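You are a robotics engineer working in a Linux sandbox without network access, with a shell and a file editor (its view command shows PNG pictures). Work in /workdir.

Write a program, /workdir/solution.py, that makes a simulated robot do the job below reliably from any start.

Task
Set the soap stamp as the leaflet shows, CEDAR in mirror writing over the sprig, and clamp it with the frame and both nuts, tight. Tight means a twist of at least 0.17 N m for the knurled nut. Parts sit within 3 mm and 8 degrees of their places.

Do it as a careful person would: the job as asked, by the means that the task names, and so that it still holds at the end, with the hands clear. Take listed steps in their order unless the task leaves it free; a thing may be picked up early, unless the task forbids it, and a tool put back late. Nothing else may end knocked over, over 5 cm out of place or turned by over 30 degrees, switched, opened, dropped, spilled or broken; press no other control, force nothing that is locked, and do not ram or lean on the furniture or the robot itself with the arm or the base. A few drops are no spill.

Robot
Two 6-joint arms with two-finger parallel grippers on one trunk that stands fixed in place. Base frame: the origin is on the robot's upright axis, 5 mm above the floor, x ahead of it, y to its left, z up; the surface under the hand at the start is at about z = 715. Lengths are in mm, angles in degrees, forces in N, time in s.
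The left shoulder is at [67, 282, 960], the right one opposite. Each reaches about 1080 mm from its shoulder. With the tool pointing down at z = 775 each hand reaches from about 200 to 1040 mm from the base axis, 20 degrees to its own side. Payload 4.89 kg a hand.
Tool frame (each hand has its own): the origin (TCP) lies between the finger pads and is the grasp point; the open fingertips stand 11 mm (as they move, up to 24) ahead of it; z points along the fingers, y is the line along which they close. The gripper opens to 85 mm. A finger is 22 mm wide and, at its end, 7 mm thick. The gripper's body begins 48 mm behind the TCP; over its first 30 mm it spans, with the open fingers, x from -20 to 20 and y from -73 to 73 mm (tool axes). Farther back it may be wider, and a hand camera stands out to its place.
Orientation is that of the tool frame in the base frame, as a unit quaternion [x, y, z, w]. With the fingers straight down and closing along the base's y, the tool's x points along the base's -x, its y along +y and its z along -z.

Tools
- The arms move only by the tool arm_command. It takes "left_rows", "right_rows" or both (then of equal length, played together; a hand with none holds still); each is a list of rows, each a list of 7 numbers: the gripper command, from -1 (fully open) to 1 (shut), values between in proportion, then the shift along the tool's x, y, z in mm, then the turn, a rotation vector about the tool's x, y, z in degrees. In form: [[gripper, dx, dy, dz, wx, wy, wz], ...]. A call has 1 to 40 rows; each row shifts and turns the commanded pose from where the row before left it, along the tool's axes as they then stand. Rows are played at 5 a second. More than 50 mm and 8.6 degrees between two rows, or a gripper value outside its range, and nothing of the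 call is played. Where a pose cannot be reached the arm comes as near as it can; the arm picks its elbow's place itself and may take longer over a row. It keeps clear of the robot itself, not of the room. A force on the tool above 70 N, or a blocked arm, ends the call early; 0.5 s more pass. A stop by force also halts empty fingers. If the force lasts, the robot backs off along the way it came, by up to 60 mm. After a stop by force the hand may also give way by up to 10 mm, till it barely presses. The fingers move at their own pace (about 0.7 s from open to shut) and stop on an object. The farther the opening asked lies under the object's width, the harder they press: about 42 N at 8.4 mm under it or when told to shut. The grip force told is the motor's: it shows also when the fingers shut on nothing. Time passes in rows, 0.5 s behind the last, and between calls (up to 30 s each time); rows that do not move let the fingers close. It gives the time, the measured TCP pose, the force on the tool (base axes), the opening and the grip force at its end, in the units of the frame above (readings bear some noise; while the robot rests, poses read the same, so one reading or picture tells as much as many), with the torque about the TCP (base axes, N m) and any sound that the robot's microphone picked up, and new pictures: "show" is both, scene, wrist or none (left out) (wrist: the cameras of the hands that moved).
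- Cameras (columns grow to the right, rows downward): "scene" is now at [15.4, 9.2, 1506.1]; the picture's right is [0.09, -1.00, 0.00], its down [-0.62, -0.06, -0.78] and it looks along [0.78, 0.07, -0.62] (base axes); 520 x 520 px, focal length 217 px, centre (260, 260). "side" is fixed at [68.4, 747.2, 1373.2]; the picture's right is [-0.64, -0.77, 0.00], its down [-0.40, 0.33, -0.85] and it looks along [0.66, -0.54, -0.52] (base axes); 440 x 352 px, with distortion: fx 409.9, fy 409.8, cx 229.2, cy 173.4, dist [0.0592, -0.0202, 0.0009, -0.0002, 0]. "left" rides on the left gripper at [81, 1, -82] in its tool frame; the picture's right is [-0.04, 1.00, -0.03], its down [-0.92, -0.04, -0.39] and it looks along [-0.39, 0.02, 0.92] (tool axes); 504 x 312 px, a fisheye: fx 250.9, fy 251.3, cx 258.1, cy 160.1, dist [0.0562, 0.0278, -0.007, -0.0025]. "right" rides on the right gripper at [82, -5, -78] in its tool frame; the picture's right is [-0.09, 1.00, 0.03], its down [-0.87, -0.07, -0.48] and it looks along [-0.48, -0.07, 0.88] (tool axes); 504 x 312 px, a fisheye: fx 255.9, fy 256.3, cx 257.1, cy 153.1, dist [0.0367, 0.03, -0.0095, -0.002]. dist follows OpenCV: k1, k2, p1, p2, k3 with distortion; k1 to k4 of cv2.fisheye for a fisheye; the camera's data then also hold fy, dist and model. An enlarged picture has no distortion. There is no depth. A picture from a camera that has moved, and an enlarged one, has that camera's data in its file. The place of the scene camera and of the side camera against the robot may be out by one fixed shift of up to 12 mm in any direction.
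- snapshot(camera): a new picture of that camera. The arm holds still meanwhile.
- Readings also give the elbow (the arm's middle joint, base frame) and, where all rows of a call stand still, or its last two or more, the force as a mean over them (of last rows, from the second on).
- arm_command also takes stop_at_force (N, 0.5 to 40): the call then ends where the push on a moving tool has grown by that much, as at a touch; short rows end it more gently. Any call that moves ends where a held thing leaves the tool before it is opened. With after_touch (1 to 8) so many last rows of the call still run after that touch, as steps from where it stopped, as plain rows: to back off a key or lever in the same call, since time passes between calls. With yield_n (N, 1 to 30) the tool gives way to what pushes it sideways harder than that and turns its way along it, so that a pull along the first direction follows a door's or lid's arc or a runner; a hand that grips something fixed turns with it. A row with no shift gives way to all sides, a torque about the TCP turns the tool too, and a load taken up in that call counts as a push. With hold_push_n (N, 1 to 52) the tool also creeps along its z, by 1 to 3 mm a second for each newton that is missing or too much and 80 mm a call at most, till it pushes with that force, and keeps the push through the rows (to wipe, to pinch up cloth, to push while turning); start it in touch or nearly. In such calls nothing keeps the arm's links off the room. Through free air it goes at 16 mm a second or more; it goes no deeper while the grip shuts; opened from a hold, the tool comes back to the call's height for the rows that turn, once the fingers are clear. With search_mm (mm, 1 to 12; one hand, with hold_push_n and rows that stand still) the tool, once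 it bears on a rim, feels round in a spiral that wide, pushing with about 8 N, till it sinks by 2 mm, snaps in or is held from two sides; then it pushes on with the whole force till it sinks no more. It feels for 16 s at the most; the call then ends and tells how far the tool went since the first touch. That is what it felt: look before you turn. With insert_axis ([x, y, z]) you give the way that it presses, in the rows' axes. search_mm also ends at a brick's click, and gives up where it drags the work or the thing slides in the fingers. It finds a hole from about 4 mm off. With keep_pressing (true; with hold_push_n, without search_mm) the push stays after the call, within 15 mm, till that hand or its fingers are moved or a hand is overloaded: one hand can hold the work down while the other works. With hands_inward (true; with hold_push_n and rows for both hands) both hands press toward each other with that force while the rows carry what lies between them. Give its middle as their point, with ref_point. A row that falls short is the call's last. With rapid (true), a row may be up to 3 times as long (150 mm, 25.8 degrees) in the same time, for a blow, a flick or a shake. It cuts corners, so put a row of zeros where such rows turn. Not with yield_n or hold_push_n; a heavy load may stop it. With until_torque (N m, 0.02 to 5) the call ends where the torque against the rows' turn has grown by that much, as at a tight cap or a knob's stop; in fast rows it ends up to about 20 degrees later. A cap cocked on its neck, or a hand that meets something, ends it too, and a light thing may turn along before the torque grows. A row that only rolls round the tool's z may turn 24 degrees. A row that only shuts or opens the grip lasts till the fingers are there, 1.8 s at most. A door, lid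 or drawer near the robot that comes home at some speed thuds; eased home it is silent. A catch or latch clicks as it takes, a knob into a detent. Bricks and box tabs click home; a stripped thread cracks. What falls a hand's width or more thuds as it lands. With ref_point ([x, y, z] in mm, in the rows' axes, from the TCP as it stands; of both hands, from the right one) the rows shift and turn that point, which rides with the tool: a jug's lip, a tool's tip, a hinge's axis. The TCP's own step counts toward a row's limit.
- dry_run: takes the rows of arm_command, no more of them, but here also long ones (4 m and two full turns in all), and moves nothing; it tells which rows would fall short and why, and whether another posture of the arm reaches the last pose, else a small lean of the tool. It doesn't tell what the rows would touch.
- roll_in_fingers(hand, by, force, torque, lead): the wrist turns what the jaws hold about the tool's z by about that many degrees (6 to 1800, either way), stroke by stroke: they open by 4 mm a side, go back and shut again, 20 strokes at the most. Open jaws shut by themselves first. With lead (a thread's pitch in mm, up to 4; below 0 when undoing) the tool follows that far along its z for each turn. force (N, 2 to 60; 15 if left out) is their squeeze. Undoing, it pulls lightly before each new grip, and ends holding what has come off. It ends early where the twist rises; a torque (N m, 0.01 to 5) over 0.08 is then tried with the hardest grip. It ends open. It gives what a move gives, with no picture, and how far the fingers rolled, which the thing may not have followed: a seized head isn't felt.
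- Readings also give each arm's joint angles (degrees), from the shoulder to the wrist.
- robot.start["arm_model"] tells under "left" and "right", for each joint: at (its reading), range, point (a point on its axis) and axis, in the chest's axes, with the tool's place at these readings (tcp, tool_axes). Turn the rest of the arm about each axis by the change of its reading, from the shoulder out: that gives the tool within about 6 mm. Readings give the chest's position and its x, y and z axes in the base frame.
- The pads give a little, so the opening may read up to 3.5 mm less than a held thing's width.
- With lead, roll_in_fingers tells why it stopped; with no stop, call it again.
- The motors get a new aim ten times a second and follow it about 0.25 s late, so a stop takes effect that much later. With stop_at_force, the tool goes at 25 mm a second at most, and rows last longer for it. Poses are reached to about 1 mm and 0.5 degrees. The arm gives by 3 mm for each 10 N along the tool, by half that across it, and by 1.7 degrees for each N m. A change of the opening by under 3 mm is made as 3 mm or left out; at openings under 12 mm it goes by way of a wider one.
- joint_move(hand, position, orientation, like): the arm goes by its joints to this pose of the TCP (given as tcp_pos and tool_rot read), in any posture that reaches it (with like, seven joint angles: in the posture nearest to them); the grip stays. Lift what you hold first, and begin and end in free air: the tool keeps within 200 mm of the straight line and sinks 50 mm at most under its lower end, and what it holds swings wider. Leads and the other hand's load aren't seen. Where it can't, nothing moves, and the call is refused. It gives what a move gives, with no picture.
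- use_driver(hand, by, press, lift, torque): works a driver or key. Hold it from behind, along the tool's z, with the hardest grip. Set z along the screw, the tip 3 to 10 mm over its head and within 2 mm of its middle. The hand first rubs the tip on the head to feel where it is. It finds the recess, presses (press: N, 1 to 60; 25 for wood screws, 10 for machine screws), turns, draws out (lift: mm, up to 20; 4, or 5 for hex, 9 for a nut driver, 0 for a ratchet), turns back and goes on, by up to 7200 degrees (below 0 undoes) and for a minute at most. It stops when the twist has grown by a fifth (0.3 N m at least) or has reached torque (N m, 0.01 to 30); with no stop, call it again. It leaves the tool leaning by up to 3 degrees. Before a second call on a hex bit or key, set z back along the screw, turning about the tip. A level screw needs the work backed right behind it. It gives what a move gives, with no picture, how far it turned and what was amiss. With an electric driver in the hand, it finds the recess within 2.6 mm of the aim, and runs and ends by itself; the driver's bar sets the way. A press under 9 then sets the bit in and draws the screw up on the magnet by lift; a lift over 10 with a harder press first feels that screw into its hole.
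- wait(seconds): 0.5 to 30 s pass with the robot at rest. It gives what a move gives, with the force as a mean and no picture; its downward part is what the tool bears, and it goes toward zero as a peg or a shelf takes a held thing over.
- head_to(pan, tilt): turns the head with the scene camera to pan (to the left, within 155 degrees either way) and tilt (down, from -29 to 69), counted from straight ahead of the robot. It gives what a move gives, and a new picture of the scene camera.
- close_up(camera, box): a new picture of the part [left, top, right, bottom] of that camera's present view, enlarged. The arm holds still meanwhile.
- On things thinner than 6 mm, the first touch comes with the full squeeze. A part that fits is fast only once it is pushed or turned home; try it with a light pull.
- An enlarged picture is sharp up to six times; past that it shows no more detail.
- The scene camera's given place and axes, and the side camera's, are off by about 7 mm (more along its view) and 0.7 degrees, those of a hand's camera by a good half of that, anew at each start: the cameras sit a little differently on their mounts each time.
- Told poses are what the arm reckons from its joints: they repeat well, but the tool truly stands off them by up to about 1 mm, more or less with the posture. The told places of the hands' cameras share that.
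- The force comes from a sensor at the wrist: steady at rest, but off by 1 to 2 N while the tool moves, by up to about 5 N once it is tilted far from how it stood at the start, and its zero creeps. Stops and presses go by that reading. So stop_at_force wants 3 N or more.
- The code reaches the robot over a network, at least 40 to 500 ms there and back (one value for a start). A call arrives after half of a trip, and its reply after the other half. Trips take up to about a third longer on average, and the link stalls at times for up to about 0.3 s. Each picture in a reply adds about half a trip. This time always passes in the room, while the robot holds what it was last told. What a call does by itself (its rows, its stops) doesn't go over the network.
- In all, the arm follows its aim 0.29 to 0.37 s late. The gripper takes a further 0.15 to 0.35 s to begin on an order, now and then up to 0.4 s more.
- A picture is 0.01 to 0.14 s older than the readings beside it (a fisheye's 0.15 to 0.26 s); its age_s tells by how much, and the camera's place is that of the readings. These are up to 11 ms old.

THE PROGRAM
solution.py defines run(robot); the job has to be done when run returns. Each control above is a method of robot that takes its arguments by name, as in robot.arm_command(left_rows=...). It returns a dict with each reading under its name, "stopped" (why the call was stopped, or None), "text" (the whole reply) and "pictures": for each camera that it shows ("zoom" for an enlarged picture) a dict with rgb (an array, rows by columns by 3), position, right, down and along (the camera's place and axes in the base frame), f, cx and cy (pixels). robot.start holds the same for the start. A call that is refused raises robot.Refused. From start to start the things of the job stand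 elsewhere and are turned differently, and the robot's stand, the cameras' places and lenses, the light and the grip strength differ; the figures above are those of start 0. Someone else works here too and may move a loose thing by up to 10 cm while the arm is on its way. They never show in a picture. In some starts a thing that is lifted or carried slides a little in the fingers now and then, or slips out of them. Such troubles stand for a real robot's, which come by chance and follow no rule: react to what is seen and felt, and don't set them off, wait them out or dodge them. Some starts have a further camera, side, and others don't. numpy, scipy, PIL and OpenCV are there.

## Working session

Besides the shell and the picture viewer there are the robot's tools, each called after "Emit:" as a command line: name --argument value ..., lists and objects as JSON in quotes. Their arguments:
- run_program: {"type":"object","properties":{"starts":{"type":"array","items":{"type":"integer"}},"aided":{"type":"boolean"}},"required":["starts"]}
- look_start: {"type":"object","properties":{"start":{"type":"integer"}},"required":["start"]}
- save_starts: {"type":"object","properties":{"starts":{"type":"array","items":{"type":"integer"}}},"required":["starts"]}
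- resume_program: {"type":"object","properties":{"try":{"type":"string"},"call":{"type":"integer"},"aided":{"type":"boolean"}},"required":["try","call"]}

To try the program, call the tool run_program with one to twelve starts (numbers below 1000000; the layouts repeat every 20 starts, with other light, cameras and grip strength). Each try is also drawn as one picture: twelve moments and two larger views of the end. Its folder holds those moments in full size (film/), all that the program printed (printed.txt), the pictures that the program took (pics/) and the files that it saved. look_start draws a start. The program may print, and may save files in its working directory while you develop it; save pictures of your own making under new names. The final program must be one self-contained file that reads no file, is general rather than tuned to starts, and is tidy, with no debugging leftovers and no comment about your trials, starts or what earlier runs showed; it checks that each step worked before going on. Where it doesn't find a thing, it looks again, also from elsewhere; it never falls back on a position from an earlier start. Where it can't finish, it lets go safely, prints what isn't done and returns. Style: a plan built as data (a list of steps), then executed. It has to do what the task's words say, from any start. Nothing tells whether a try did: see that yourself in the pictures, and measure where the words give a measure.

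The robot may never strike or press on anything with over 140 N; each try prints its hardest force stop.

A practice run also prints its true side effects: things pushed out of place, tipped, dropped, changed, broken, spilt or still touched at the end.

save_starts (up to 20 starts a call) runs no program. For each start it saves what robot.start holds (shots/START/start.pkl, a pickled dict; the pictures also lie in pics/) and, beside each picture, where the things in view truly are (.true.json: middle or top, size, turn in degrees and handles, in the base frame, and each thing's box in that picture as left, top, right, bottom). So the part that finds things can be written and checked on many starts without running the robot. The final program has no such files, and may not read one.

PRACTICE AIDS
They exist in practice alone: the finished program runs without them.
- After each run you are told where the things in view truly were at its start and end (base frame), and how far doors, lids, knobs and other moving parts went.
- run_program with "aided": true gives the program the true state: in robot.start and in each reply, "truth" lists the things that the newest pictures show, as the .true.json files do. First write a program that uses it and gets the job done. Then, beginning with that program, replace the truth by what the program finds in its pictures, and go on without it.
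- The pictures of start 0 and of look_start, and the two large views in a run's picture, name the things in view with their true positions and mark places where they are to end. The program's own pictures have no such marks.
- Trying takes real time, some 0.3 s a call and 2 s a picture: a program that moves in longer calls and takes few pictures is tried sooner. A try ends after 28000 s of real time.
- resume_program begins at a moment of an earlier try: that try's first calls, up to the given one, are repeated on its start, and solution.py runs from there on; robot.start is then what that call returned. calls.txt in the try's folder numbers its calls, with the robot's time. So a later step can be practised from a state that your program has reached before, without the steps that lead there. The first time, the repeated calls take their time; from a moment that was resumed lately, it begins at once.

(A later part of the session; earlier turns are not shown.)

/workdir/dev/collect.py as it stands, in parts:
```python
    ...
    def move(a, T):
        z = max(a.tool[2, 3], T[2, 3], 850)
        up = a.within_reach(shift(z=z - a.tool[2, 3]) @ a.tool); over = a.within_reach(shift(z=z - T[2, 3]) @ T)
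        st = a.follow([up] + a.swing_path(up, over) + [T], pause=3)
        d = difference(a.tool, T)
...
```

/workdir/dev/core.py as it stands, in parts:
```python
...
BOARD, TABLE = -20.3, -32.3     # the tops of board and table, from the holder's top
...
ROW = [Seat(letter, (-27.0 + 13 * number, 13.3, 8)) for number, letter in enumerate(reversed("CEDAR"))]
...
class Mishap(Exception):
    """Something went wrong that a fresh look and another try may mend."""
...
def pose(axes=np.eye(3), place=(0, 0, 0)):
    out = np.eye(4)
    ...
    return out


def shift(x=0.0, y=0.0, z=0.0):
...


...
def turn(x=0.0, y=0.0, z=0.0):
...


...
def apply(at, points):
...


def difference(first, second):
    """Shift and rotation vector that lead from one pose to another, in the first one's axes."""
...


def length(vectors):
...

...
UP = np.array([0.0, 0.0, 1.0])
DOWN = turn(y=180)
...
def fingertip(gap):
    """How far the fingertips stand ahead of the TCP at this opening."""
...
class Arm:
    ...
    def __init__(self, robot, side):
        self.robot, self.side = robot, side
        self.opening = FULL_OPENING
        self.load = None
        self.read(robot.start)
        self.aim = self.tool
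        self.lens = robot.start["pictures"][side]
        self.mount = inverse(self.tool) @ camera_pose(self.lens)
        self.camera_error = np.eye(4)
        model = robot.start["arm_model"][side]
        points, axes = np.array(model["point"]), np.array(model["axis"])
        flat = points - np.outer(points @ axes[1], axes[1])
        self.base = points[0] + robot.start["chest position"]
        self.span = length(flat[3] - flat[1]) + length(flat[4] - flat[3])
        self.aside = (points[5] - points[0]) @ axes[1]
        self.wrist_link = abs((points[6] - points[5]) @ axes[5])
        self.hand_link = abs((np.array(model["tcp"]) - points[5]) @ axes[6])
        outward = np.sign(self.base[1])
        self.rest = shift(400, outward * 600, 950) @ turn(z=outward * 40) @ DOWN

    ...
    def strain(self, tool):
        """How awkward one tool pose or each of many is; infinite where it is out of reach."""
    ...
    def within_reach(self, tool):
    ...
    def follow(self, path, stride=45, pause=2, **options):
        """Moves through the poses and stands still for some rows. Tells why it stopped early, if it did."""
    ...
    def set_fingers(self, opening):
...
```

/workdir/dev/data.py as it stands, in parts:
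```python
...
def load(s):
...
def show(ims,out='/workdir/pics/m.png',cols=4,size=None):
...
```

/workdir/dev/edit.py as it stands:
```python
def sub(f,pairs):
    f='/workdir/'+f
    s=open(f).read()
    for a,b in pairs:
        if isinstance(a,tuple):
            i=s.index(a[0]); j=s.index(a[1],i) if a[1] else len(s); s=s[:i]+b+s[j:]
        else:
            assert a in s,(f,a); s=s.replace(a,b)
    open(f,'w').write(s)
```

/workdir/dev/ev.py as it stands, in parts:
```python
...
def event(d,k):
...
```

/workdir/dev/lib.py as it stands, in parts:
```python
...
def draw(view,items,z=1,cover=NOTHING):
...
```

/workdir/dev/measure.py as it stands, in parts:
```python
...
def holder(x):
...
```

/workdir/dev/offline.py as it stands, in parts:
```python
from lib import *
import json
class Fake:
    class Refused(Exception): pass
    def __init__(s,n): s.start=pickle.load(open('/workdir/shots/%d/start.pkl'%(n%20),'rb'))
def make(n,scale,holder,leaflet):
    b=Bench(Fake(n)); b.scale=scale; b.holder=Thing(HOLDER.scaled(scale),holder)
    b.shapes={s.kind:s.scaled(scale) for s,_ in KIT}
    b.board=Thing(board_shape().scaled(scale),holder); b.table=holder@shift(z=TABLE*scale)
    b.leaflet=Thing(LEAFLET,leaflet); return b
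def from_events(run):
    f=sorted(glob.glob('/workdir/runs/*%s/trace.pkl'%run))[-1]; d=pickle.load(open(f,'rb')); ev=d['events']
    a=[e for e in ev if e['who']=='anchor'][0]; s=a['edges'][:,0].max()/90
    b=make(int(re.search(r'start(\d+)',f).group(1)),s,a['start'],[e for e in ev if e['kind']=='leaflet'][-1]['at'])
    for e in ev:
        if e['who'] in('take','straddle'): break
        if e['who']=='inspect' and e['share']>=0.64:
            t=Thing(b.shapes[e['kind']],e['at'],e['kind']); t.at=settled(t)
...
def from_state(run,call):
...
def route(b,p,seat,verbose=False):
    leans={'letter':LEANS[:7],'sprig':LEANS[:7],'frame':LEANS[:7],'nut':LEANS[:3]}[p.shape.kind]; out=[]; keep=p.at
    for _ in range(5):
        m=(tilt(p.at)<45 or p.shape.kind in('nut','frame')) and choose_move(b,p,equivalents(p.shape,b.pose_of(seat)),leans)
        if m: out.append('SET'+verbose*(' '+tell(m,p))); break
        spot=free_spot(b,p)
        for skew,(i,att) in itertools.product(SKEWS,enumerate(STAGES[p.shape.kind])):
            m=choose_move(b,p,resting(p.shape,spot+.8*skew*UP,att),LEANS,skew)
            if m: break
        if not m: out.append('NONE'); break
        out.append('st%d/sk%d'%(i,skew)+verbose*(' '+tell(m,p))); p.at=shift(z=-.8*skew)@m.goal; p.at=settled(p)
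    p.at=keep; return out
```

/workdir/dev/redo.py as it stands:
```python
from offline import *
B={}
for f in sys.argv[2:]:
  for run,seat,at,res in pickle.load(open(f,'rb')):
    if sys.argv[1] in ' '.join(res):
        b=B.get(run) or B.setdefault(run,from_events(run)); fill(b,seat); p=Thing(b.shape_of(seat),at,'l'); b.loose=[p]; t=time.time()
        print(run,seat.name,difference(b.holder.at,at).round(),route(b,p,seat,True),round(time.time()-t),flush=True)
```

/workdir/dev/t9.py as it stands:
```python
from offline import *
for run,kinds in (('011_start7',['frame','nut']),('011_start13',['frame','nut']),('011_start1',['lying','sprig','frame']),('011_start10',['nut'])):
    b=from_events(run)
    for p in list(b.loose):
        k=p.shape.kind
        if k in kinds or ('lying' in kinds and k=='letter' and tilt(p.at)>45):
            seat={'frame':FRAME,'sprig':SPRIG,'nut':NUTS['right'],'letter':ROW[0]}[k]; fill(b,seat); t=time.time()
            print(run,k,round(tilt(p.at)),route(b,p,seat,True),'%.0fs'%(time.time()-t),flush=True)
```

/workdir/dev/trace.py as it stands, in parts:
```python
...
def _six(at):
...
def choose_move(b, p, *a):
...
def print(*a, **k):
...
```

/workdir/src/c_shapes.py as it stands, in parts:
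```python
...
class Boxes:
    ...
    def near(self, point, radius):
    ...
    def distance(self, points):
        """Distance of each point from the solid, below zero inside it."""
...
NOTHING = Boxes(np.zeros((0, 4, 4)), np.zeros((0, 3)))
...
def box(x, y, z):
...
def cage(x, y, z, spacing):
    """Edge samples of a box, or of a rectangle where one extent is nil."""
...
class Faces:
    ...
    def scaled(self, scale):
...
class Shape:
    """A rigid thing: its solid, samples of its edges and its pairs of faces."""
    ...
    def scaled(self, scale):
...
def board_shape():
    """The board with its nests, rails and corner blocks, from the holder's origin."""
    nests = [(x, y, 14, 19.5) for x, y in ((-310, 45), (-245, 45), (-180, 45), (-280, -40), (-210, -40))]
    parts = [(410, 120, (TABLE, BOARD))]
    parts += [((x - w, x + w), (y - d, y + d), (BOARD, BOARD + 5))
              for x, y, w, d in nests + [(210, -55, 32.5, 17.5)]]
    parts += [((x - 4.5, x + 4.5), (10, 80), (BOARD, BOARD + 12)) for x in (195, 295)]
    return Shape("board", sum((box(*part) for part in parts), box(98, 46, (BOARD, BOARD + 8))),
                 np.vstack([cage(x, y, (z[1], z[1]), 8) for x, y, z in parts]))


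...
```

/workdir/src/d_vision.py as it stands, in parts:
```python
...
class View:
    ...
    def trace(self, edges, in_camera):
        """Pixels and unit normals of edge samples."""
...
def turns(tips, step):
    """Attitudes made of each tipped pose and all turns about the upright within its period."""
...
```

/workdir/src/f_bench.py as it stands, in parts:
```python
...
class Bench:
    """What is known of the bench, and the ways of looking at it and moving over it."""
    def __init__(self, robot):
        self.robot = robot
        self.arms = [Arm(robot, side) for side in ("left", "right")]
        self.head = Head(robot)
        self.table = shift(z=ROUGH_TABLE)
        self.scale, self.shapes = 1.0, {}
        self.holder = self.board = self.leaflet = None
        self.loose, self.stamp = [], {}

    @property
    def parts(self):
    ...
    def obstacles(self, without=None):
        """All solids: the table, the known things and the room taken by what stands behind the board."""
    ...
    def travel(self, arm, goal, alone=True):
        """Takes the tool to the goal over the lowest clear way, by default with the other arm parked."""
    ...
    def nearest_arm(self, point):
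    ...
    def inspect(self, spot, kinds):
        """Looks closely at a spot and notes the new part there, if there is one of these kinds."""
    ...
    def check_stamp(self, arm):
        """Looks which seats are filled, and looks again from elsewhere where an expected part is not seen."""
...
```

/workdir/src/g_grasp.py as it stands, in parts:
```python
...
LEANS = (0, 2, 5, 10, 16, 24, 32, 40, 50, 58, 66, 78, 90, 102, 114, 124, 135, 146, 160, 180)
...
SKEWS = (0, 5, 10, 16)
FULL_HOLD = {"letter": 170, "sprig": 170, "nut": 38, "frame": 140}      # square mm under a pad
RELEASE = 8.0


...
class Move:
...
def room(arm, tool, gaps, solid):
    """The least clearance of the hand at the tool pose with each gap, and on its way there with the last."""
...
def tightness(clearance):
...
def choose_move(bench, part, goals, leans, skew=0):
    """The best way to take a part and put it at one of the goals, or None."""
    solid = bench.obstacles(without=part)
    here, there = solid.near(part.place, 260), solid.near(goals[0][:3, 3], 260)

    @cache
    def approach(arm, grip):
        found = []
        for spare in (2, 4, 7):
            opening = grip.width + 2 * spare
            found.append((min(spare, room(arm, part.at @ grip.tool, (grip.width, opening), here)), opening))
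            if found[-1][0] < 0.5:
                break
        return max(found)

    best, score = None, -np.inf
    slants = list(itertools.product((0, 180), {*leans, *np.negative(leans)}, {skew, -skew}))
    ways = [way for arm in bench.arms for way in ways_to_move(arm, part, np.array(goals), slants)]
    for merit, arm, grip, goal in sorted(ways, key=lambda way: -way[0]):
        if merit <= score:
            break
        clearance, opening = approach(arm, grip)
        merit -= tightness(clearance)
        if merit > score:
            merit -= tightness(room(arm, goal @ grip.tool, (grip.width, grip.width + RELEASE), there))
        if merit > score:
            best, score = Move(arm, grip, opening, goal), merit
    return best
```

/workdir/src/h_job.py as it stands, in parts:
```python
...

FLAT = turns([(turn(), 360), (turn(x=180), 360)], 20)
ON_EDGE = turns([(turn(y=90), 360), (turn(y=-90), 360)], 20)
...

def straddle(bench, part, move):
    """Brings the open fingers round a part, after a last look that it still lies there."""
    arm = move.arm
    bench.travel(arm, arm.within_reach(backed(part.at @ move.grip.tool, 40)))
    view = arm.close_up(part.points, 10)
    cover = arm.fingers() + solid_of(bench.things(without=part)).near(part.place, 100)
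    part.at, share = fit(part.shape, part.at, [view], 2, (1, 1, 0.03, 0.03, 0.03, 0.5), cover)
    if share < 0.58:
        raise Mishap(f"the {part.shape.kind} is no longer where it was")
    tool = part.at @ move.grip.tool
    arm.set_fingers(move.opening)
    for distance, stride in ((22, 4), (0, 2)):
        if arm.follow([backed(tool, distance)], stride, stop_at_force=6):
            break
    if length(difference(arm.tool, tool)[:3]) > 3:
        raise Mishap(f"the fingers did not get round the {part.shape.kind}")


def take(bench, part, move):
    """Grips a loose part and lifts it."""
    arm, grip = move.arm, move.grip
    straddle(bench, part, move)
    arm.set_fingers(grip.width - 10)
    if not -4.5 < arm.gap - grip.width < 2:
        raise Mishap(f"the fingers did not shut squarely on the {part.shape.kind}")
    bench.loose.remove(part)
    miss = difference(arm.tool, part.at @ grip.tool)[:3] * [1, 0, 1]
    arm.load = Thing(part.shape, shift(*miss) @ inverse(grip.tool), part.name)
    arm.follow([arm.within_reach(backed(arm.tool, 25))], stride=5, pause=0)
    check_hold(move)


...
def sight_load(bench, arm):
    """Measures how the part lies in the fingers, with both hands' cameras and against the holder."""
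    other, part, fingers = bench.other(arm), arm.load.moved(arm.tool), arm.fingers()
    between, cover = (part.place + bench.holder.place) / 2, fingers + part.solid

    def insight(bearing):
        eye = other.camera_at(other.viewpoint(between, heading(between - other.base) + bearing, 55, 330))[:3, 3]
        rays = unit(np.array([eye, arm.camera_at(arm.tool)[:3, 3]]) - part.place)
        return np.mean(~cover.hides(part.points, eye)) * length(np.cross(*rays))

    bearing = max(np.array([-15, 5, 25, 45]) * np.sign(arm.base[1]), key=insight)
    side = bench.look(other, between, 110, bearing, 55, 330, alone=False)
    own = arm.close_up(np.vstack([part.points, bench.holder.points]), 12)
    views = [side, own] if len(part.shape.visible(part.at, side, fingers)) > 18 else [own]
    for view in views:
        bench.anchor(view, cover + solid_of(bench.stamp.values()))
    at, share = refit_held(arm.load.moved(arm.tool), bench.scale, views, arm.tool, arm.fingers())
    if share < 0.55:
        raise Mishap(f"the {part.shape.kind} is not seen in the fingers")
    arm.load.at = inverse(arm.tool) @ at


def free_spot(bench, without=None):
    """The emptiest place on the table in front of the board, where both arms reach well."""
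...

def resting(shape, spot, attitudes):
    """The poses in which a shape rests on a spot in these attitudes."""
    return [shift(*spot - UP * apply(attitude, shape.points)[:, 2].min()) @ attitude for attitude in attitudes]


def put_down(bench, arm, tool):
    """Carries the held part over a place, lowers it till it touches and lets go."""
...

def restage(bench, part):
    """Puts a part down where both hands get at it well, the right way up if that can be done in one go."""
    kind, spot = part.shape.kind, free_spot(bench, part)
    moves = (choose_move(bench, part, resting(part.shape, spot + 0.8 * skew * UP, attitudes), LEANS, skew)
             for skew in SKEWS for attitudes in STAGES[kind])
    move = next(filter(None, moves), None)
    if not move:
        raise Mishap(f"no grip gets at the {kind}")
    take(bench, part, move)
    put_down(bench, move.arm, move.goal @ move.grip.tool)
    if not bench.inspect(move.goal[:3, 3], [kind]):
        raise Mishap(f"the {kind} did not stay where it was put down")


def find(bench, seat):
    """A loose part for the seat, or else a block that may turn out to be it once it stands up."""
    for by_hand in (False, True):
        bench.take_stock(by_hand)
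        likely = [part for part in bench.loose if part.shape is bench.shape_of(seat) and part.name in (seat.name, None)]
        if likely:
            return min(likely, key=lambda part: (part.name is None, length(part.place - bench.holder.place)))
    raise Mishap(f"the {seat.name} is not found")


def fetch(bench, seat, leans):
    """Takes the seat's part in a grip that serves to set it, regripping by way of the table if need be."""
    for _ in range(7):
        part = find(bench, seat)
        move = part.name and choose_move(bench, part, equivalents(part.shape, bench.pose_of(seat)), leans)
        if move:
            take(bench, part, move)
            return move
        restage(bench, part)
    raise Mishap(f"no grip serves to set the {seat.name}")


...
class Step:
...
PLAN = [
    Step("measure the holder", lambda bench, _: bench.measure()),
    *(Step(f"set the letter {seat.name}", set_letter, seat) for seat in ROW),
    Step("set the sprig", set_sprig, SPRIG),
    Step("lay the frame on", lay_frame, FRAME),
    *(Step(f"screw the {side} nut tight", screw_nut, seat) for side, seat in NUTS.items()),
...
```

```bash
cd /workdir/dev; python3 - <<'E'
from edit import sub
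sub('src/h_job.py',[
("    if share < 0.55:\n        raise Mishap(f\"the {part.shape.kind} is not seen","    if share < 0.5:\n        raise Mishap(f\"the {part.shape.kind} is not seen"),
(("FLAT = turns","def straddle"),""),
("def resting(",'''def stages(part):
    """Sets of attitudes in which a part may be put down for a new grip, the most useful set first."""
    def turned(*tips):
        return turns([(tip, 360) for tip in tips], 20)

    as_it_is = turned(pose(part.at[:3, :3]))
    if part.shape.kind in ("nut", "frame"):
        return [turned(turn(), turn(x=180)), as_it_is]
    lying = turned(turn(y=90), turn(y=-90), turn(x=98), turn(x=-98))
    facing_the_robot = [attitude for attitude in lying if attitude[0, 2] < -0.7]
    return [turned(turn()), facing_the_robot, lying, as_it_is]


def resting('''),
("STAGES[kind]","stages(part)")])
sub('dev/offline.py',[("STAGES[p.shape.kind]","stages(p)")])
E
python3 redo.py NONE /tmp/drops_frame_1.pkl | cut -c1-200; python3 - <<'E'
from offline import *
d=pickle.load(open('/workdir/runs/012_start41/trace.pkl','rb')); b=from_state('012_start41',d['states'][-1]['call'])
p=[p for p in b.loose if p.shape.kind=='letter'][0]; print(route(b,p,ROW[4],True))
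E
timeout 400 python3 t9.py
```

```text
012_start30 frame [ 45. -40.   4.  49.   0.   1.] ['st1/sk0 r [ -67.   31.    0.  -21.  116. -116.] m1.20 sp 7/412', 'st1/sk0 r [ -56.   27.    0.   -0.  127. -127.] m1.20 sp 316/379', 'st1/sk0 r [ -5
012_start41 frame [ 31. -41.   4.  50.   0.   0.] ['st1/sk0 l [ 93.  34.  -0.  85. -35. -35.] m1.20 sp 19/428', 'st1/sk0 l [59. 41. -0. 90.  0. -0.] m1.20 sp 266/328', 'st1/sk0 l [59. 46. -0. 90.  0. 
012_start30 frame [ 19. -41.   4.  48.   0.   1.] ['st1/sk0 r [ -82.   38.    0.  -33.  108. -108.] m1.20 sp 29/463', 'st1/sk0 r [ -56.   27.    0.   -0.  127. -127.] m1.20 sp 315/379', 'st1/sk0 r [ -
['NONE']
011_start7 frame 0 ['SET r [ 60.   0. -20.   0. -32.   0.] m-0.39 sp 6/12'] 1s
011_start7 nut 0 ['st0/sk0 r [  -0.   -0.  -23.   -0.   -0. -180.] m0.66 sp 50/150', 'SET l [  -0.   -0.  -23.   -0.   -0. -140.] m0.66 sp 224/18'] 13s
011_start7 nut 0 ['st0/sk0 r [ -0.   0. -23.   0.   0. 160.] m0.66 sp 55/150', 'SET l [  -0.   -0.  -23.   -0.   -0. -160.] m0.66 sp 224/18'] 8s
011_start13 frame 0 ['SET r [ 75.   0. -20.   0. -24.   0.] m-0.73 sp 97/6'] 1s
011_start13 nut 0 ['st0/sk0 r [  -0.   -0.  -23.   -0.   -0. -160.] m0.66 sp 71/169', 'SET l [  -1.   -2.  -23.   -5.   -3. -120.] m0.66 sp 199/16'] 12s
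011_start13 nut 0 ['st0/sk0 r [  -0.   -0.  -23.   -0.   -0. -180.] m0.66 sp 115/169', 'SET l [  -2.   -1.  -23.   -6.   -2. -140.] m0.66 sp 199/16'] 7s
011_start1 frame 0 ['SET r [  -6.   -0.  -20.  -25.   -0. -178.] m0.56 sp 58/7'] 2s
011_start1 letter 90 ['st1/sk0 l [ 22.   0.  -7.  -0. -90.  -0.] m1.00 sp 28/193', 'st0/sk0 r [  22.    0.  -14.   87.    0. -157.] m0.75 sp 321/161', 'SET l [  -0.   -0.  -23.   -0.   -0. -180.] m1.20 sp 191/24'] 2s
011_start1 sprig 163 ['NONE'] 6s
011_start10 nut 0 ['SET r [  -0.   -0.  -22.   -0.   -0. -140.] m0.73 sp 278/103'] 2s
011_start10 nut 90 ['st0/sk0 r [-18.   0. -17.   0.  66.   0.] m0.56 sp 436/200', 'SET r [  -0.   -0.  -23.   -0.   -0. -100.] m0.66 sp 207/103'] 13s
```

```bash
cd /workdir/dev; python3 - <<'E'
from edit import sub
sub('src/c_shapes.py',[("""    return Shape("board", sum((box(*part) for part in parts), box(98, 46, (BOARD, BOARD + 8))),
""","""    corners = [((x * 66, x * 98), (y * 20, y * 46), (BOARD, BOARD + 8)) for x in (-1, 1) for y in (-1, 1)]
    return Shape("board", sum((box(*part) for part in parts + corners), NOTHING),
""")])
sub('src/g_grasp.py',[('"nut": 38','"nut": 30')])
sub('src/h_job.py',[("    for _ in range(7):\n        part = find","    for regrips in range(7):\n        part = find"),
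("        if move:\n            take(bench, part, move)\n            return move","        if move and (regrips or move.grip.merit > 0.4):\n            take(bench, part, move)\n            return move")])
E
python3 - <<'E'
from offline import *
from ev import *
d=pickle.load(open('/workdir/runs/012_start41/trace.pkl','rb')); b=from_state('012_start41',d['states'][-1]['call'])
p=[p for p in b.loose if p.shape.kind=='letter'][0]; print(route(b,p,ROW[4],True))
sh,at,views,cover,e=event(d,157)
cs=Shape('c',NOTHING,np.vstack([cage((x * 66, x * 98), (y * 20, y * 46), (BOARD+8, BOARD + 8),2) for x in (-1, 1) for y in (-1, 1)])).scaled(b.scale)
k=[i for i,e in enumerate(d['events']) if e['who']=='anchor'][-1]
show([draw(v,[(sh,at),(cs,b.holder.at)]) for v in views[:2]+event(d,k)[2]],cols=3,size=480)
E
```

```text
['st1/sk0 l [ 20.   8.  -0. -69. -69.  69.] m0.32 sp 75/194', 'st0/sk0 l [  22.    0.  -14.   87.    0. -157.] m0.75 sp 322/162', 'SET l [ -5.   0. -21.   0. -10.   0.] m0.98 sp 195/19']
```

View /workdir/pics/m.png

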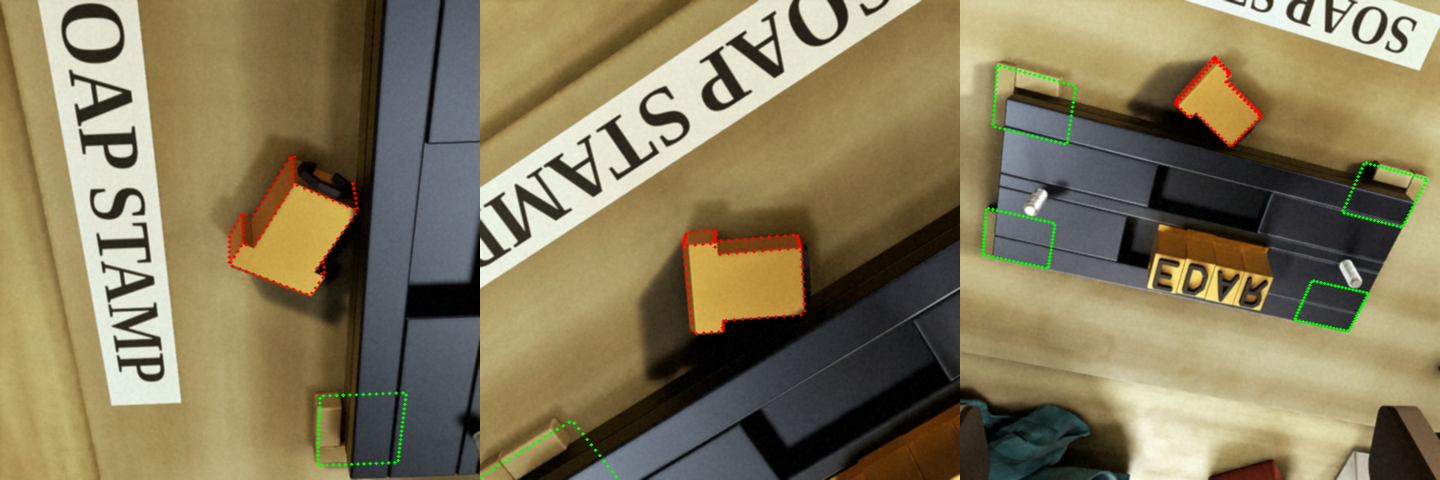

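```bash
cd /workdir/dev; cat ../build.sh; python3 - <<'E'
from edit import sub
sub('src/g_grasp.py',[
("""        clearance, opening = approach(arm, grip)
        merit -= tightness(clearance)
""","""        clearance, opening = approach(arm, grip)
        merit -= tightness(clearance) + sum(length(difference(miss, part.at @ grip.tool)) < 9 for miss in bench.misses)
"""),
("    return best\n",'''    return best


def choose_drag(bench, part):
    """An arm, a tool pose with the shut fingertips on top of a part, and a shift that takes the part into the open."""
    solid, points = bench.obstacles(without=part).near(part.place, 300), part.points
    top = np.r_[points[points[:, 2] > points[:, 2].max() - 4, :2].mean(0), points[:, 2].max()]
    halo = part.place + (points - part.place) * [2.5, 2.5, 1]

    def freedom(pull):
        swept = [solid.distance(points + 3 * UP + share * pull).min() for share in (0.1, 0.3, 0.6, 1)]
        return np.minimum(swept, 2).sum() + np.minimum(solid.distance(halo + 3 * UP + pull), 2).mean() - pull[0] / 900

    pull = max((DRAG * turn(z=bearing)[:3, 0] for bearing in range(0, 360, 15)), key=freedom)

    def cost(way):
        arm, tool = way
        return max(arm.strain(at) + tightness(room(arm, at, (0,), solid)) for at in (tool, shift(*pull) @ tool))

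    ways = [(arm, shift(*top) @ turn(y=-lean) @ turn(z=roll) @ DOWN @ shift(x=side, z=-fingertip(0)))
            for arm in bench.arms for lean in (0, 10, 20) for roll in range(0, 360, 20) for side in (0, 8)]
    if np.isinf(cost(best := min(ways, key=cost))):
        raise Mishap(f"the fingers do not get at the {part.shape.kind}")
    return *best, pull
'''),
("RELEASE = 8.0\n","RELEASE, DRAG = 8.0, 30.0\n")])
sub('src/f_bench.py',[("        self.loose, self.stamp = [], {}\n","        self.loose, self.stamp = [], {}\n        self.misses = []            # tool poses at which a grip has failed\n")])
sub('src/h_job.py',[
("""        raise Mishap(f"the fingers did not get round""","""        bench.misses.append(tool)
        raise Mishap(f"the fingers did not get round"""),
("""        raise Mishap(f"the fingers did not shut""","""        bench.misses.append(arm.tool)
        raise Mishap(f"the fingers did not shut"""),
(("def restage","def find("),'''def drag_clear(bench, part):
    """Draws a part into the open with the fingertips. Gives the place where it should be then."""
    arm, tool, pull = choose_drag(bench, part)
    bench.travel(arm, arm.within_reach(shift(z=30) @ tool))
    arm.set_fingers(0)
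    bench.loose.remove(part)
    if not arm.follow([shift(z=10) @ tool, shift(z=-8) @ tool], stride=1, stop_at_force=4):
        raise Mishap(f"the {part.shape.kind} is not felt where it is seen")
    pressed = shift(z=-2) @ arm.tool
    arm.follow([pressed, shift(*pull) @ pressed], stride=2, stop_at_force=22)
    arm.follow([arm.within_reach(shift(z=30) @ arm.tool)], stride=6)
    return part.place + pull


def restage(bench, part):
    """Puts a part down where both hands get at it well, the right way up if that can be done in one go."""
    kind, spot = part.shape.kind, free_spot(bench, part)
    moves = (choose_move(bench, part, resting(part.shape, spot + 0.8 * skew * UP, attitudes), LEANS, skew)
             for skew in SKEWS for attitudes in stages(part))
    if move := next(filter(None, moves), None):
        take(bench, part, move)
        put_down(bench, move.arm, move.goal @ move.grip.tool)
    place = move.goal[:3, 3] if move else drag_clear(bench, part)
    if not bench.inspect(place, [kind]):
        raise Mishap(f"the {kind} is not where it was put")


''')])
import pickle,numpy as np
s=pickle.load(open('/workdir/shots/1/start.pkl','rb'))
import json
m=json.dumps(s['arm_model'],default=lambda a:np.asarray(a).tolist())
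open('resume.py','w').write('''
import json
_MODEL = json.loads(%r)
_run2 = run
_measure = Bench.measure
def _m(b):
    _measure(b); b.check_stamp(b.nearest_arm(b.holder.place))
Bench.measure = _m
class _Resumed:
    def __init__(self, r):
        self._r = r
        self.start = dict(r.arm_command(left_rows=[[-1, 0, 0, 0, 0, 0, 0]] * 5, right_rows=[[-1, 0, 0, 0, 0, 0, 0]] * 5), arm_model=_MODEL)
        self.start['pictures'] = {c: r.snapshot(camera=c)['pictures'][c] for c in ('left', 'right', 'scene')}
    def __getattr__(self, n): return getattr(self._r, n)
def run(robot): _run2(_Resumed(robot))
''' % m)
open('x.py','w').write('''
def _drag(b, seat):
    for spot in ([4,-52,-14],):
        p = b.inspect(apply(b.holder.at, spot), ['letter'])
        for i in range(2):
            a = _six(p.at); place = drag_clear(b, p); p = b.inspect(place, ['letter']); print(a, _six(shift(*place))[:3], _six(p.at))
PLAN[1:] = [Step('drag', _drag)]
PATIENCE = 1
''')
E
cd ..; ./build.sh dev/trace.py dev/resume.py dev/x.py; grep -n -E "recover|overviews" runs/012_start41/trace.txt | sed -n 4,6p
```

```text
#!/bin/bash
# ./build.sh [extra files]  -> solution.py
cd /workdir
cat src/a_head.py src/a2_const.py $(ls src/[b-z]*.py) "$@" > solution.py && python -m pyflakes solution.py 2>/dev/null; python -c "import solution"
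324: 336 1508 recover 
341: 343 1525 overviews False
377: 380 1732 recover 
```

Emit:
resume_program --try "012_start41" --call 344

```text
start 41: the program ran to its end; ended at 1286 s after 65 calls; force stops 0; side effects: none; picture: runs/013_start41/film.png
truly, at the start (base frame, mm): letter block middle [966.0, 280.0, 749.0], turned 153.0 degrees; letter block middle [858.0, 407.0, 749.0], turned -36.0 degrees; letter block middle [923.0, 392.0, 749.0], turned -71.0 degrees; letter block middle [776.0, 285.0, 749.0], turned -104.0 degrees; letter block middle [946.0, 327.0, 740.0], turned 22.0 degrees; sprig block middle [777.0, -230.0, 744.0], turned -34.0 degrees; clamp frame middle [936.0, -197.0, 749.0], turned -44.0 degrees; knurled nut middle [869.0, -317.0, 739.0], turned 64.0 degrees; knurled nut middle [814.0, -270.0, 739.0], turned 168.0 degrees
truly, at the end (base frame, mm): letter block middle [798.0, 35.0, 740.0], turned -155.0 degrees; letter block middle [895.0, 36.0, 761.0], turned -83.0 degrees; letter block middle [893.0, 49.0, 761.0], turned -83.0 degrees; letter block middle [892.0, 61.0, 761.0], turned -83.0 degrees; letter block middle [890.0, 74.0, 761.0], turned -83.0 degrees; sprig block middle [776.0, -230.0, 744.0], turned -34.0 degrees; clamp frame middle [936.0, -197.0, 749.0], turned -44.0 degrees; knurled nut middle [869.0, -317.0, 739.0], turned 64.0 degrees; knurled nut middle [814.0, -269.0, 739.0], turned 168.0 degrees; type holder middle [881.0, 46.0, 752.0], turned -83.0 degrees; type board middle [881.0, 46.0, 734.0], turned -83.0 degrees; cedar block middle [1070.0, 161.0, 733.0], turned 43.0 degrees; teal t-shirt middle [1142.0, -18.0, 754.0], its own corners (two of the hem, then the upper outer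 ends) [[1218.0, 1.0, 723.0], [1161.0, -24.0, 723.0], [1108.0, 70.0, 723.0], [1215.0, -80.0, 723.0]], the middle of its top edge [1059.0, 8.0, 728.0], 20% lying open
truly, parts that move: brown carton left wall turns from 90 (shut) to 0 (open) degrees: 2 at the start, 2 to 2 on the way, 2 at the end; brown carton left bottom flap turns from 90 (shut) to 0 (open) degrees: 0 at the start, 0 to 0 on the way, 0 at the end; brown carton front bottom flap turns from 90 (shut) to 0 (open) degrees: 0 at the start, 0 to 0 on the way, 0 at the end; brown carton back bottom flap turns from 90 (shut) to 0 (open) degrees: 0 at the start, 0 to 0 on the way, 0 at the end; brown carton left top flap turns from 90 (shut) to 0 (open) degrees: 0 at the start, 0 to 0 on the way, 0 at the end; brown carton back wall turns from 90 (shut) to 0 (open) degrees: 178 at the start, 178 to 178 on the way, 178 at the end
 last):
  File "solution.py", line 1696, in run
    try: _run(_Robot(robot))
         ~~~~^^^^^^^^^^^^^^^
  File "solution.py", line 1586, in run
    if attempt(step.title, step.action, bench, step.seat):
       ~~~~~~~^^^^^^^^^^^^^^^^^^^^^^^^^^^^^^^^^^^^^^^^^^^
  File "solution.py", line 1575, in attempt
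    action(bench, *arguments)
    ~~~~~~^^^^^^^^^^^^^^^^^^^
  File "solution.py", line 1721, in _drag
    a = _six(p.at); place = drag_clear(b, p); p = b.inspect(place, ['letter']); print(a, _six(shift(*place))[:3], _six(p.at))
                                                                                ~~~~~^^^^^^^^^^^^^^^^^^^^^^^^^^^^^^^^^^^^^^^^
  File "solution.py", line 1692, in print
    if 'file' in k or a[0] != 'done:': _print(*a, **k)
                      ^^^^^^^^^^^^^^^
ValueError: The truth value of an array with more than one element is ambiguous. Use a.any() or a.all()

calls 61 pictures 27 cpu 21
```

```bash
cd /workdir && cat build.sh && wc -l src/*.py && ls dev runs | head -80
```

```text
#!/bin/bash
# ./build.sh [extra files]  -> solution.py
cd /workdir
cat src/a_head.py src/a2_const.py $(ls src/[b-z]*.py) "$@" > solution.py && python -m pyflakes solution.py 2>/dev/null; python -c "import solution"
   42 src/a2_const.py
   15 src/a_head.py
   64 src/b_geometry.py
  199 src/c_shapes.py
  351 src/d_vision.py
  193 src/e_arm.py
  269 src/f_bench.py
  144 src/g_grasp.py
  319 src/h_job.py
 1596 total
dev:
base.py
calib.pkl
collect.py
core.py
data.py
drops.py
edit.py
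ev.py
geo.py
lib.py
measure.py
mont.py
offline.py
redo.py
resume.py
scene.pkl
slips.py
t1.py
t10.py
t11.py
t2.py
t3.py
t4.py
t5.py
t6.py
t7.py
t8.py
t9.py
tmp_view.py
trace.py
x.py

runs:
003_start0
004_start0
005_start0
006_start0
006_start21
007_start13
007_start18
008_start13
008_start18
009_start1
009_start10
009_start12
009_start15
009_start16
009_start19
009_start2
009_start3
009_start4
009_start5
009_start6
009_start9
010_start0
010_start5
011_start1
011_start10
011_start11
011_start13
011_start17
011_start18
011_start19
011_start2
011_start3
011_start6
011_start7
011_start8
012_start20
012_start24
012_start25
012_start26
012_start28
012_start29
012_start30
012_start31
012_start37
012_start41
012_start47
```

```bash
cd /workdir && cat src/a_head.py src/a2_const.py src/b_geometry.py src/c_shapes.py
```

```text
"""Set the soap stamp: CEDAR in mirror writing over the sprig, clamped by the frame and both nuts.

Things are found by matching models of their edges to enlarged pictures. Each move of a part is
chosen among many grips by reach and clearance, and each step is checked before the next.
Lengths are in mm and angles in degrees. A pose is a 4 x 4 matrix, by default in the base frame.
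"""
import itertools
from dataclasses import dataclass
from functools import cache

import cv2
import numpy as np
from scipy.ndimage import median_filter
from scipy.optimize import least_squares
from scipy.spatial.transform import Rotation
FULL_OPENING = 85.0
ROUGH_TABLE = 715.0
SPARE_REACH = 3.0
PATIENCE = 14                   # mishaps before giving up
TWIST = 0.26                    # N m for the nuts, safely over the 0.17 that counts as tight
PITCH = 1.0                     # of the studs' thread

# Nominal sizes of the stamp; all of them are multiplied by one measured scale.
SCALES = (0.9, 0.93, 0.96, 0.99, 1.02, 1.05)
FACE, RELIEF = 13.7, 16.0       # a block's face and its raised sign, over the block's middle
STUD, STUD_TOP = 72.0, 17.5     # the studs, from the middle of the holder's top
POCKET = 8.0                    # depth of the holder's pockets, and the frame's thickness
BOARD, TABLE = -20.3, -32.3     # the tops of board and table, from the holder's top


# The strokes of each sign as it stands on its block when set, seen from above.
SIGNS = {
    "R": [[(3.4, -6.1), (3.4, 6.1), (-1.5, 6.1), (-3.4, 4.4), (-3.4, 1.2), (-1.5, -0.4), (3.4, -0.4)],
          [(-0.5, -0.4), (-3.6, -6.1)]],
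    "A": [[(-3.7, -6.1), (0, 6.1), (3.7, -6.1)], [(-2.5, -2.2), (2.5, -2.2)]],
    "D": [[(3.4, 6.1), (-1, 6.1), (-3.6, 2.9), (-3.6, -2.9), (-1, -6.1), (3.4, -6.1), (3.4, 6.1)]],
    "E": [[(-3.5, 6.1), (3.3, 6.1), (3.3, -6.1), (-3.5, -6.1)], [(3.3, 0.3), (-1.8, 0.3)]],
    "C": [[(-3.4, 4.2), (-1.5, 6.1), (1.3, 6.1), (3.6, 3), (3.6, -3), (1.3, -6.1), (-1.5, -6.1), (-3.4, -4.2)]],
    "sprig": [[(-21, 0), (21, 0)]] + [[(7.3 - 6 * n, 5.6 - n / 3), (13 - 6 * n, 0), (7.3 - 6 * n, n / 3 - 5.6)]
                                      for n in range(5)],
}


@dataclass(frozen=True)
class Seat:
    """Where the middle of a part belongs, from the middle of the holder's top."""
    name: str
    place: tuple


ROW = [Seat(letter, (-27.0 + 13 * number, 13.3, 8)) for number, letter in enumerate(reversed("CEDAR"))]
SPRIG, FRAME = Seat("sprig", (0, -15.3, 8)), Seat("frame", (0, 0, 4))
NUTS = {"left": Seat("nut", (-STUD, 0, 13.5)), "right": Seat("nut", (STUD, 0, 13.5))}


class Mishap(Exception):
    """Something went wrong that a fresh look and another try may mend."""

# ---------------------------------------------------------------- poses

def pose(axes=np.eye(3), place=(0, 0, 0)):
    out = np.eye(4)
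    out[:3, :3], out[:3, 3] = axes, place
    return out


def shift(x=0.0, y=0.0, z=0.0):
    return pose(place=(x, y, z))


def nudge(six):
    """The pose made of a shift and a rotation vector."""
    return pose(cv2.Rodrigues(np.radians(np.array(six[3:], float)))[0], six[:3])


def turn(x=0.0, y=0.0, z=0.0):
    return nudge([0, 0, 0, x, y, z])


def inverse(at):
    return pose(at[:3, :3].T, -at[:3, :3].T @ at[:3, 3])


def apply(at, points):
    return np.asarray(points, float) @ at[:3, :3].T + at[:3, 3]


def difference(first, second):
    """Shift and rotation vector that lead from one pose to another, in the first one's axes."""
    step = inverse(first) @ second
    return np.r_[step[:3, 3], Rotation.from_matrix(step[:3, :3]).as_rotvec(degrees=True)]


def length(vectors):
    return np.linalg.norm(vectors, axis=-1)


def dot(first, second):
    return np.sum(first * second, -1)


def unit(vectors):
    return vectors / np.maximum(length(vectors), 1e-9)[..., None]


def heading(vector):
    return np.degrees(np.arctan2(vector[1], vector[0]))


def tilt(at):
    """The angle between a pose's z and the upright."""
    return np.degrees(np.arccos(np.clip(at[..., 2, 2], -1, 1)))


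def levelled(at):
    return shift(*at[:3, 3]) @ turn(z=heading(at[:3, 0]))


UP = np.array([0.0, 0.0, 1.0])
DOWN = turn(y=180)


# ---------------------------------------------------------------- shapes

@dataclass
class Boxes:
    """A solid made of boxes: their poses and their half sizes."""
    poses: np.ndarray
    halves: np.ndarray

    def __add__(self, other):
        return Boxes(np.concatenate([self.poses, other.poses]), np.vstack([self.halves, other.halves]))

    def moved(self, at):
        return Boxes(at @ self.poses, self.halves)

    def near(self, point, radius):
        close = length(np.maximum(np.abs(self.local(point[None])[:, 0]) - self.halves, 0)) < radius
        return Boxes(self.poses[close], self.halves[close])

    def local(self, points):
        return (points - self.poses[:, None, :3, 3]) @ self.poses[:, :3, :3]

    def distance(self, points):
        """Distance of each point from the solid, below zero inside it."""
        over = np.moveaxis(np.abs(self.local(points)) - self.halves[:, None], 2, 0).copy()
        return (np.sqrt((np.maximum(over, 0) ** 2).sum(0)) + np.minimum(over.max(0), 0)).min(0, initial=1e3)

    def clearance(self, spheres):
        return (self.distance(spheres[:, :3]) - spheres[:, 3]).min()

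    def hides(self, points, eye):
        start, half = self.local(points), self.halves[:, None] - 0.05
        ray = self.local(eye[None]) - start + 1e-9
        one, other = (-half - start) / ray, (half - start) / ray
        enter, leave = np.minimum(one, other).max(2), np.maximum(one, other).min(2)
        return ((leave > np.maximum(enter, 0)) & (enter < 1)).any(0)


NOTHING = Boxes(np.zeros((0, 4, 4)), np.zeros((0, 3)))


def limits(*extents):
    """Low and high corner from extents, each a half size or a (from, to) pair."""
    return np.array([(-e, e) if np.isscalar(e) else sorted(e) for e in extents], float).T


def box(x, y, z):
    low, high = limits(x, y, z)
    return Boxes(shift(*(low + high) / 2)[None], (high - low)[None] / 2)


def line(start, end, spacing):
    """Edge samples (place, direction) along a straight line."""
    start, end = np.array(start, float), np.array(end, float)
    count = max(int(length(end - start) / spacing), 1)
    places = start + np.outer((np.arange(count) + 0.5) / count, end - start)
    return np.c_[places, np.tile(unit(end - start), (count, 1))]


def circle(centre, radius, count):
    angle = np.linspace(0, 2 * np.pi, count, endpoint=False)
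    cos, sin, zero = np.cos(angle), np.sin(angle), np.zeros(count)
    return np.c_[centre + radius * np.c_[cos, sin, zero], -sin, cos, zero]


def cage(x, y, z, spacing):
    """Edge samples of a box, or of a rectangle where one extent is nil."""
    corners = sorted(set(itertools.product(*limits(x, y, z).T)))
    return np.vstack([line(a, b, spacing) for a, b in itertools.combinations(corners, 2)
                      if np.count_nonzero(np.subtract(a, b)) == 1])


@dataclass(eq=False)
class Faces:
    """Two opposite faces that fingers may hold: the y sides of a box with this pose and these half sizes."""
    at: np.ndarray
    halves: np.ndarray

    def scaled(self, scale):
        return Faces(pose(self.at[:3, :3], self.at[:3, 3] * scale), np.multiply(self.halves, scale))


@dataclass(eq=False)
class Shape:
    """A rigid thing: its solid, samples of its edges and its pairs of faces."""
    kind: str
    solid: Boxes
    edges: np.ndarray
    faces: tuple = ()

    @property
    def points(self):
        return self.edges[:, :3]

    def scaled(self, scale):
        poses = self.solid.poses.copy()
        poses[:, :3, 3] *= scale
        return Shape(self.kind, Boxes(poses, self.solid.halves * scale), self.edges * [scale, scale, scale, 1, 1, 1],
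                     tuple(faces.scaled(scale) for faces in self.faces))

    def visible(self, at, view, cover=NOTHING):
        blockers = self.solid + cover.moved(inverse(at))
        return self.edges[~blockers.hides(self.points, apply(inverse(at), view.eye))]


def block_shape(kind, foot, body):
    relief = box(body[0] - 2, body[1] - 2, (FACE, RELIEF))
    shank = cage(*body, (-8, FACE), 2)
    sole = cage(*foot, (-16, -8), 2)
    flush = (np.abs(sole[:, :2]) <= body).all(1) & (sole[:, 2] == -8)
    middle, half = shift(z=(FACE - 8) / 2), (FACE + 8) / 2
    faces = (Faces(middle, (*body, half)), Faces(middle @ turn(z=90), (*body[::-1], half)),
             Faces(turn(x=90), (body[0] - 2.5, RELIEF, body[1] - 2.5)))
    return Shape(kind, box(*body, (-9, FACE)) + box(*foot, (-16, -8)) + relief,
                 np.vstack([shank[shank[:, 2] > -8], sole[~flush]]), faces)


def nut_shape():
    solid = sum((box(12.1, 3.25, 5.5).moved(turn(z=angle)) for angle in range(0, 180, 30)), NOTHING)
    rims = [circle((0, 0, z), radius, count) for z in (-5.3, 5.3) for radius, count in ((12.65, 48), (3.25, 16))]
    faces = tuple(Faces(turn(z=angle), (2, 12.5, 5.5)) for angle in range(0, 180, 20))
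    return Shape("nut", solid, np.vstack(rims), (*faces, Faces(turn(x=90), (9, 5.5, 9))))


def frame_shape():
    solid = sum((box((side * 34.5, side * 85), 29, 4) + box(85, (side * 23.7, side * 29), 4)
                 for side in (-1, 1)), NOTHING)
    holes = [circle((side * STUD, 0, z), 3.75, 10) for side in (-1, 1) for z in (-3.96, 3.96)]
    faces = (Faces(turn(), (85, 29, 4)), *(Faces(shift(x=x) @ turn(x=90), (25, 4, 29)) for x in (-60, 60)))
    return Shape("frame", solid, np.vstack([cage(85, 29, 3.96, 5), cage(34.5, 23.7, 3.96, 5), *holes]), faces)


def holder_shape():
    """The holder's origin is the middle of its top; x runs along the row of letters."""
    top, wall = (0, 0), (BOARD, 0)
    solid = box(90, 37.8, (BOARD, -POCKET)) + box(90, (-5, 1), wall)
    edges = [cage(90, 37.8, top, 5), cage(33.7, (1, 26), top, 4), cage(25.7, (-26, -5), top, 4)]
    for side in (-1, 1):
        edges += [line((side * 36, y, 0), (side * 88, y, 0), 8) for y in (-26, -5, 1, 26)]
        edges += [line((side * 90, y, 0), (side * 90, y, -10), 4) for y in (-37.8, 37.8)]
        edges += [line((-65, side * 37.8, BOARD), (65, side * 37.8, BOARD), 8),
                  line((side * 90, -18, BOARD), (side * 90, 18, BOARD), 8),
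                  circle((side * STUD, 0, STUD_TOP), 2, 6)]
        solid += (box(90, (side * 26, side * 37.8), wall) + box((side * 33.7, side * 90), (0, 27), wall)
                  + box((side * 25.7, side * 90), (-27, 0), wall)
                  + box(2.5, 2.5, (0, STUD_TOP)).moved(shift(x=side * STUD)))
    return Shape("holder", solid, np.vstack(edges))


def board_shape():
    """The board with its nests, rails and corner blocks, from the holder's origin."""
    nests = [(x, y, 14, 19.5) for x, y in ((-310, 45), (-245, 45), (-180, 45), (-280, -40), (-210, -40))]
    parts = [(410, 120, (TABLE, BOARD))]
    parts += [((x - w, x + w), (y - d, y + d), (BOARD, BOARD + 5))
              for x, y, w, d in nests + [(210, -55, 32.5, 17.5)]]
    parts += [((x - 4.5, x + 4.5), (10, 80), (BOARD, BOARD + 12)) for x in (195, 295)]
    corners = [((x * 66, x * 98), (y * 20, y * 46), (BOARD, BOARD + 8)) for x in (-1, 1) for y in (-1, 1)]
    return Shape("board", sum((box(*part) for part in parts + corners), NOTHING),
                 np.vstack([cage(x, y, (z[1], z[1]), 8) for x, y, z in parts]))


def leaflet_shape():
    """The leaflet, which leans back; its origin is on the table, at the middle of its lower edge."""
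    lean = turn(x=61)
    edges = cage(211, (2, 303), (0, 0), 8)
    return Shape("leaflet", box(211, (0, 303), (-6, 0)).moved(lean) + box(210, (1, 190), (0, 3)),
                 np.c_[apply(lean, edges[:, :3]), apply(lean, edges[:, 3:])])


HOLDER, LEAFLET = holder_shape(), leaflet_shape()
KIT = ((block_shape("letter", (6.5, 12), (6.5, 9)), 5), (block_shape("sprig", (25, 10), (23, 7)), 1),
       (nut_shape(), 2), (frame_shape(), 1))


@dataclass(eq=False)
class Thing:
    """A shape at a pose. A block has no name until its sign is read."""
    shape: Shape
    at: np.ndarray
    name: str = None

    @property
    def place(self):
        return self.at[:3, 3]

    @property
    def points(self):
        return apply(self.at, self.shape.points)

    @property
    def solid(self):
        return self.shape.solid.moved(self.at)

    def moved(self, at):
        return Thing(self.shape, at @ self.at, self.name)


def solid_of(things):
    return sum((thing.solid for thing in things), NOTHING)
```

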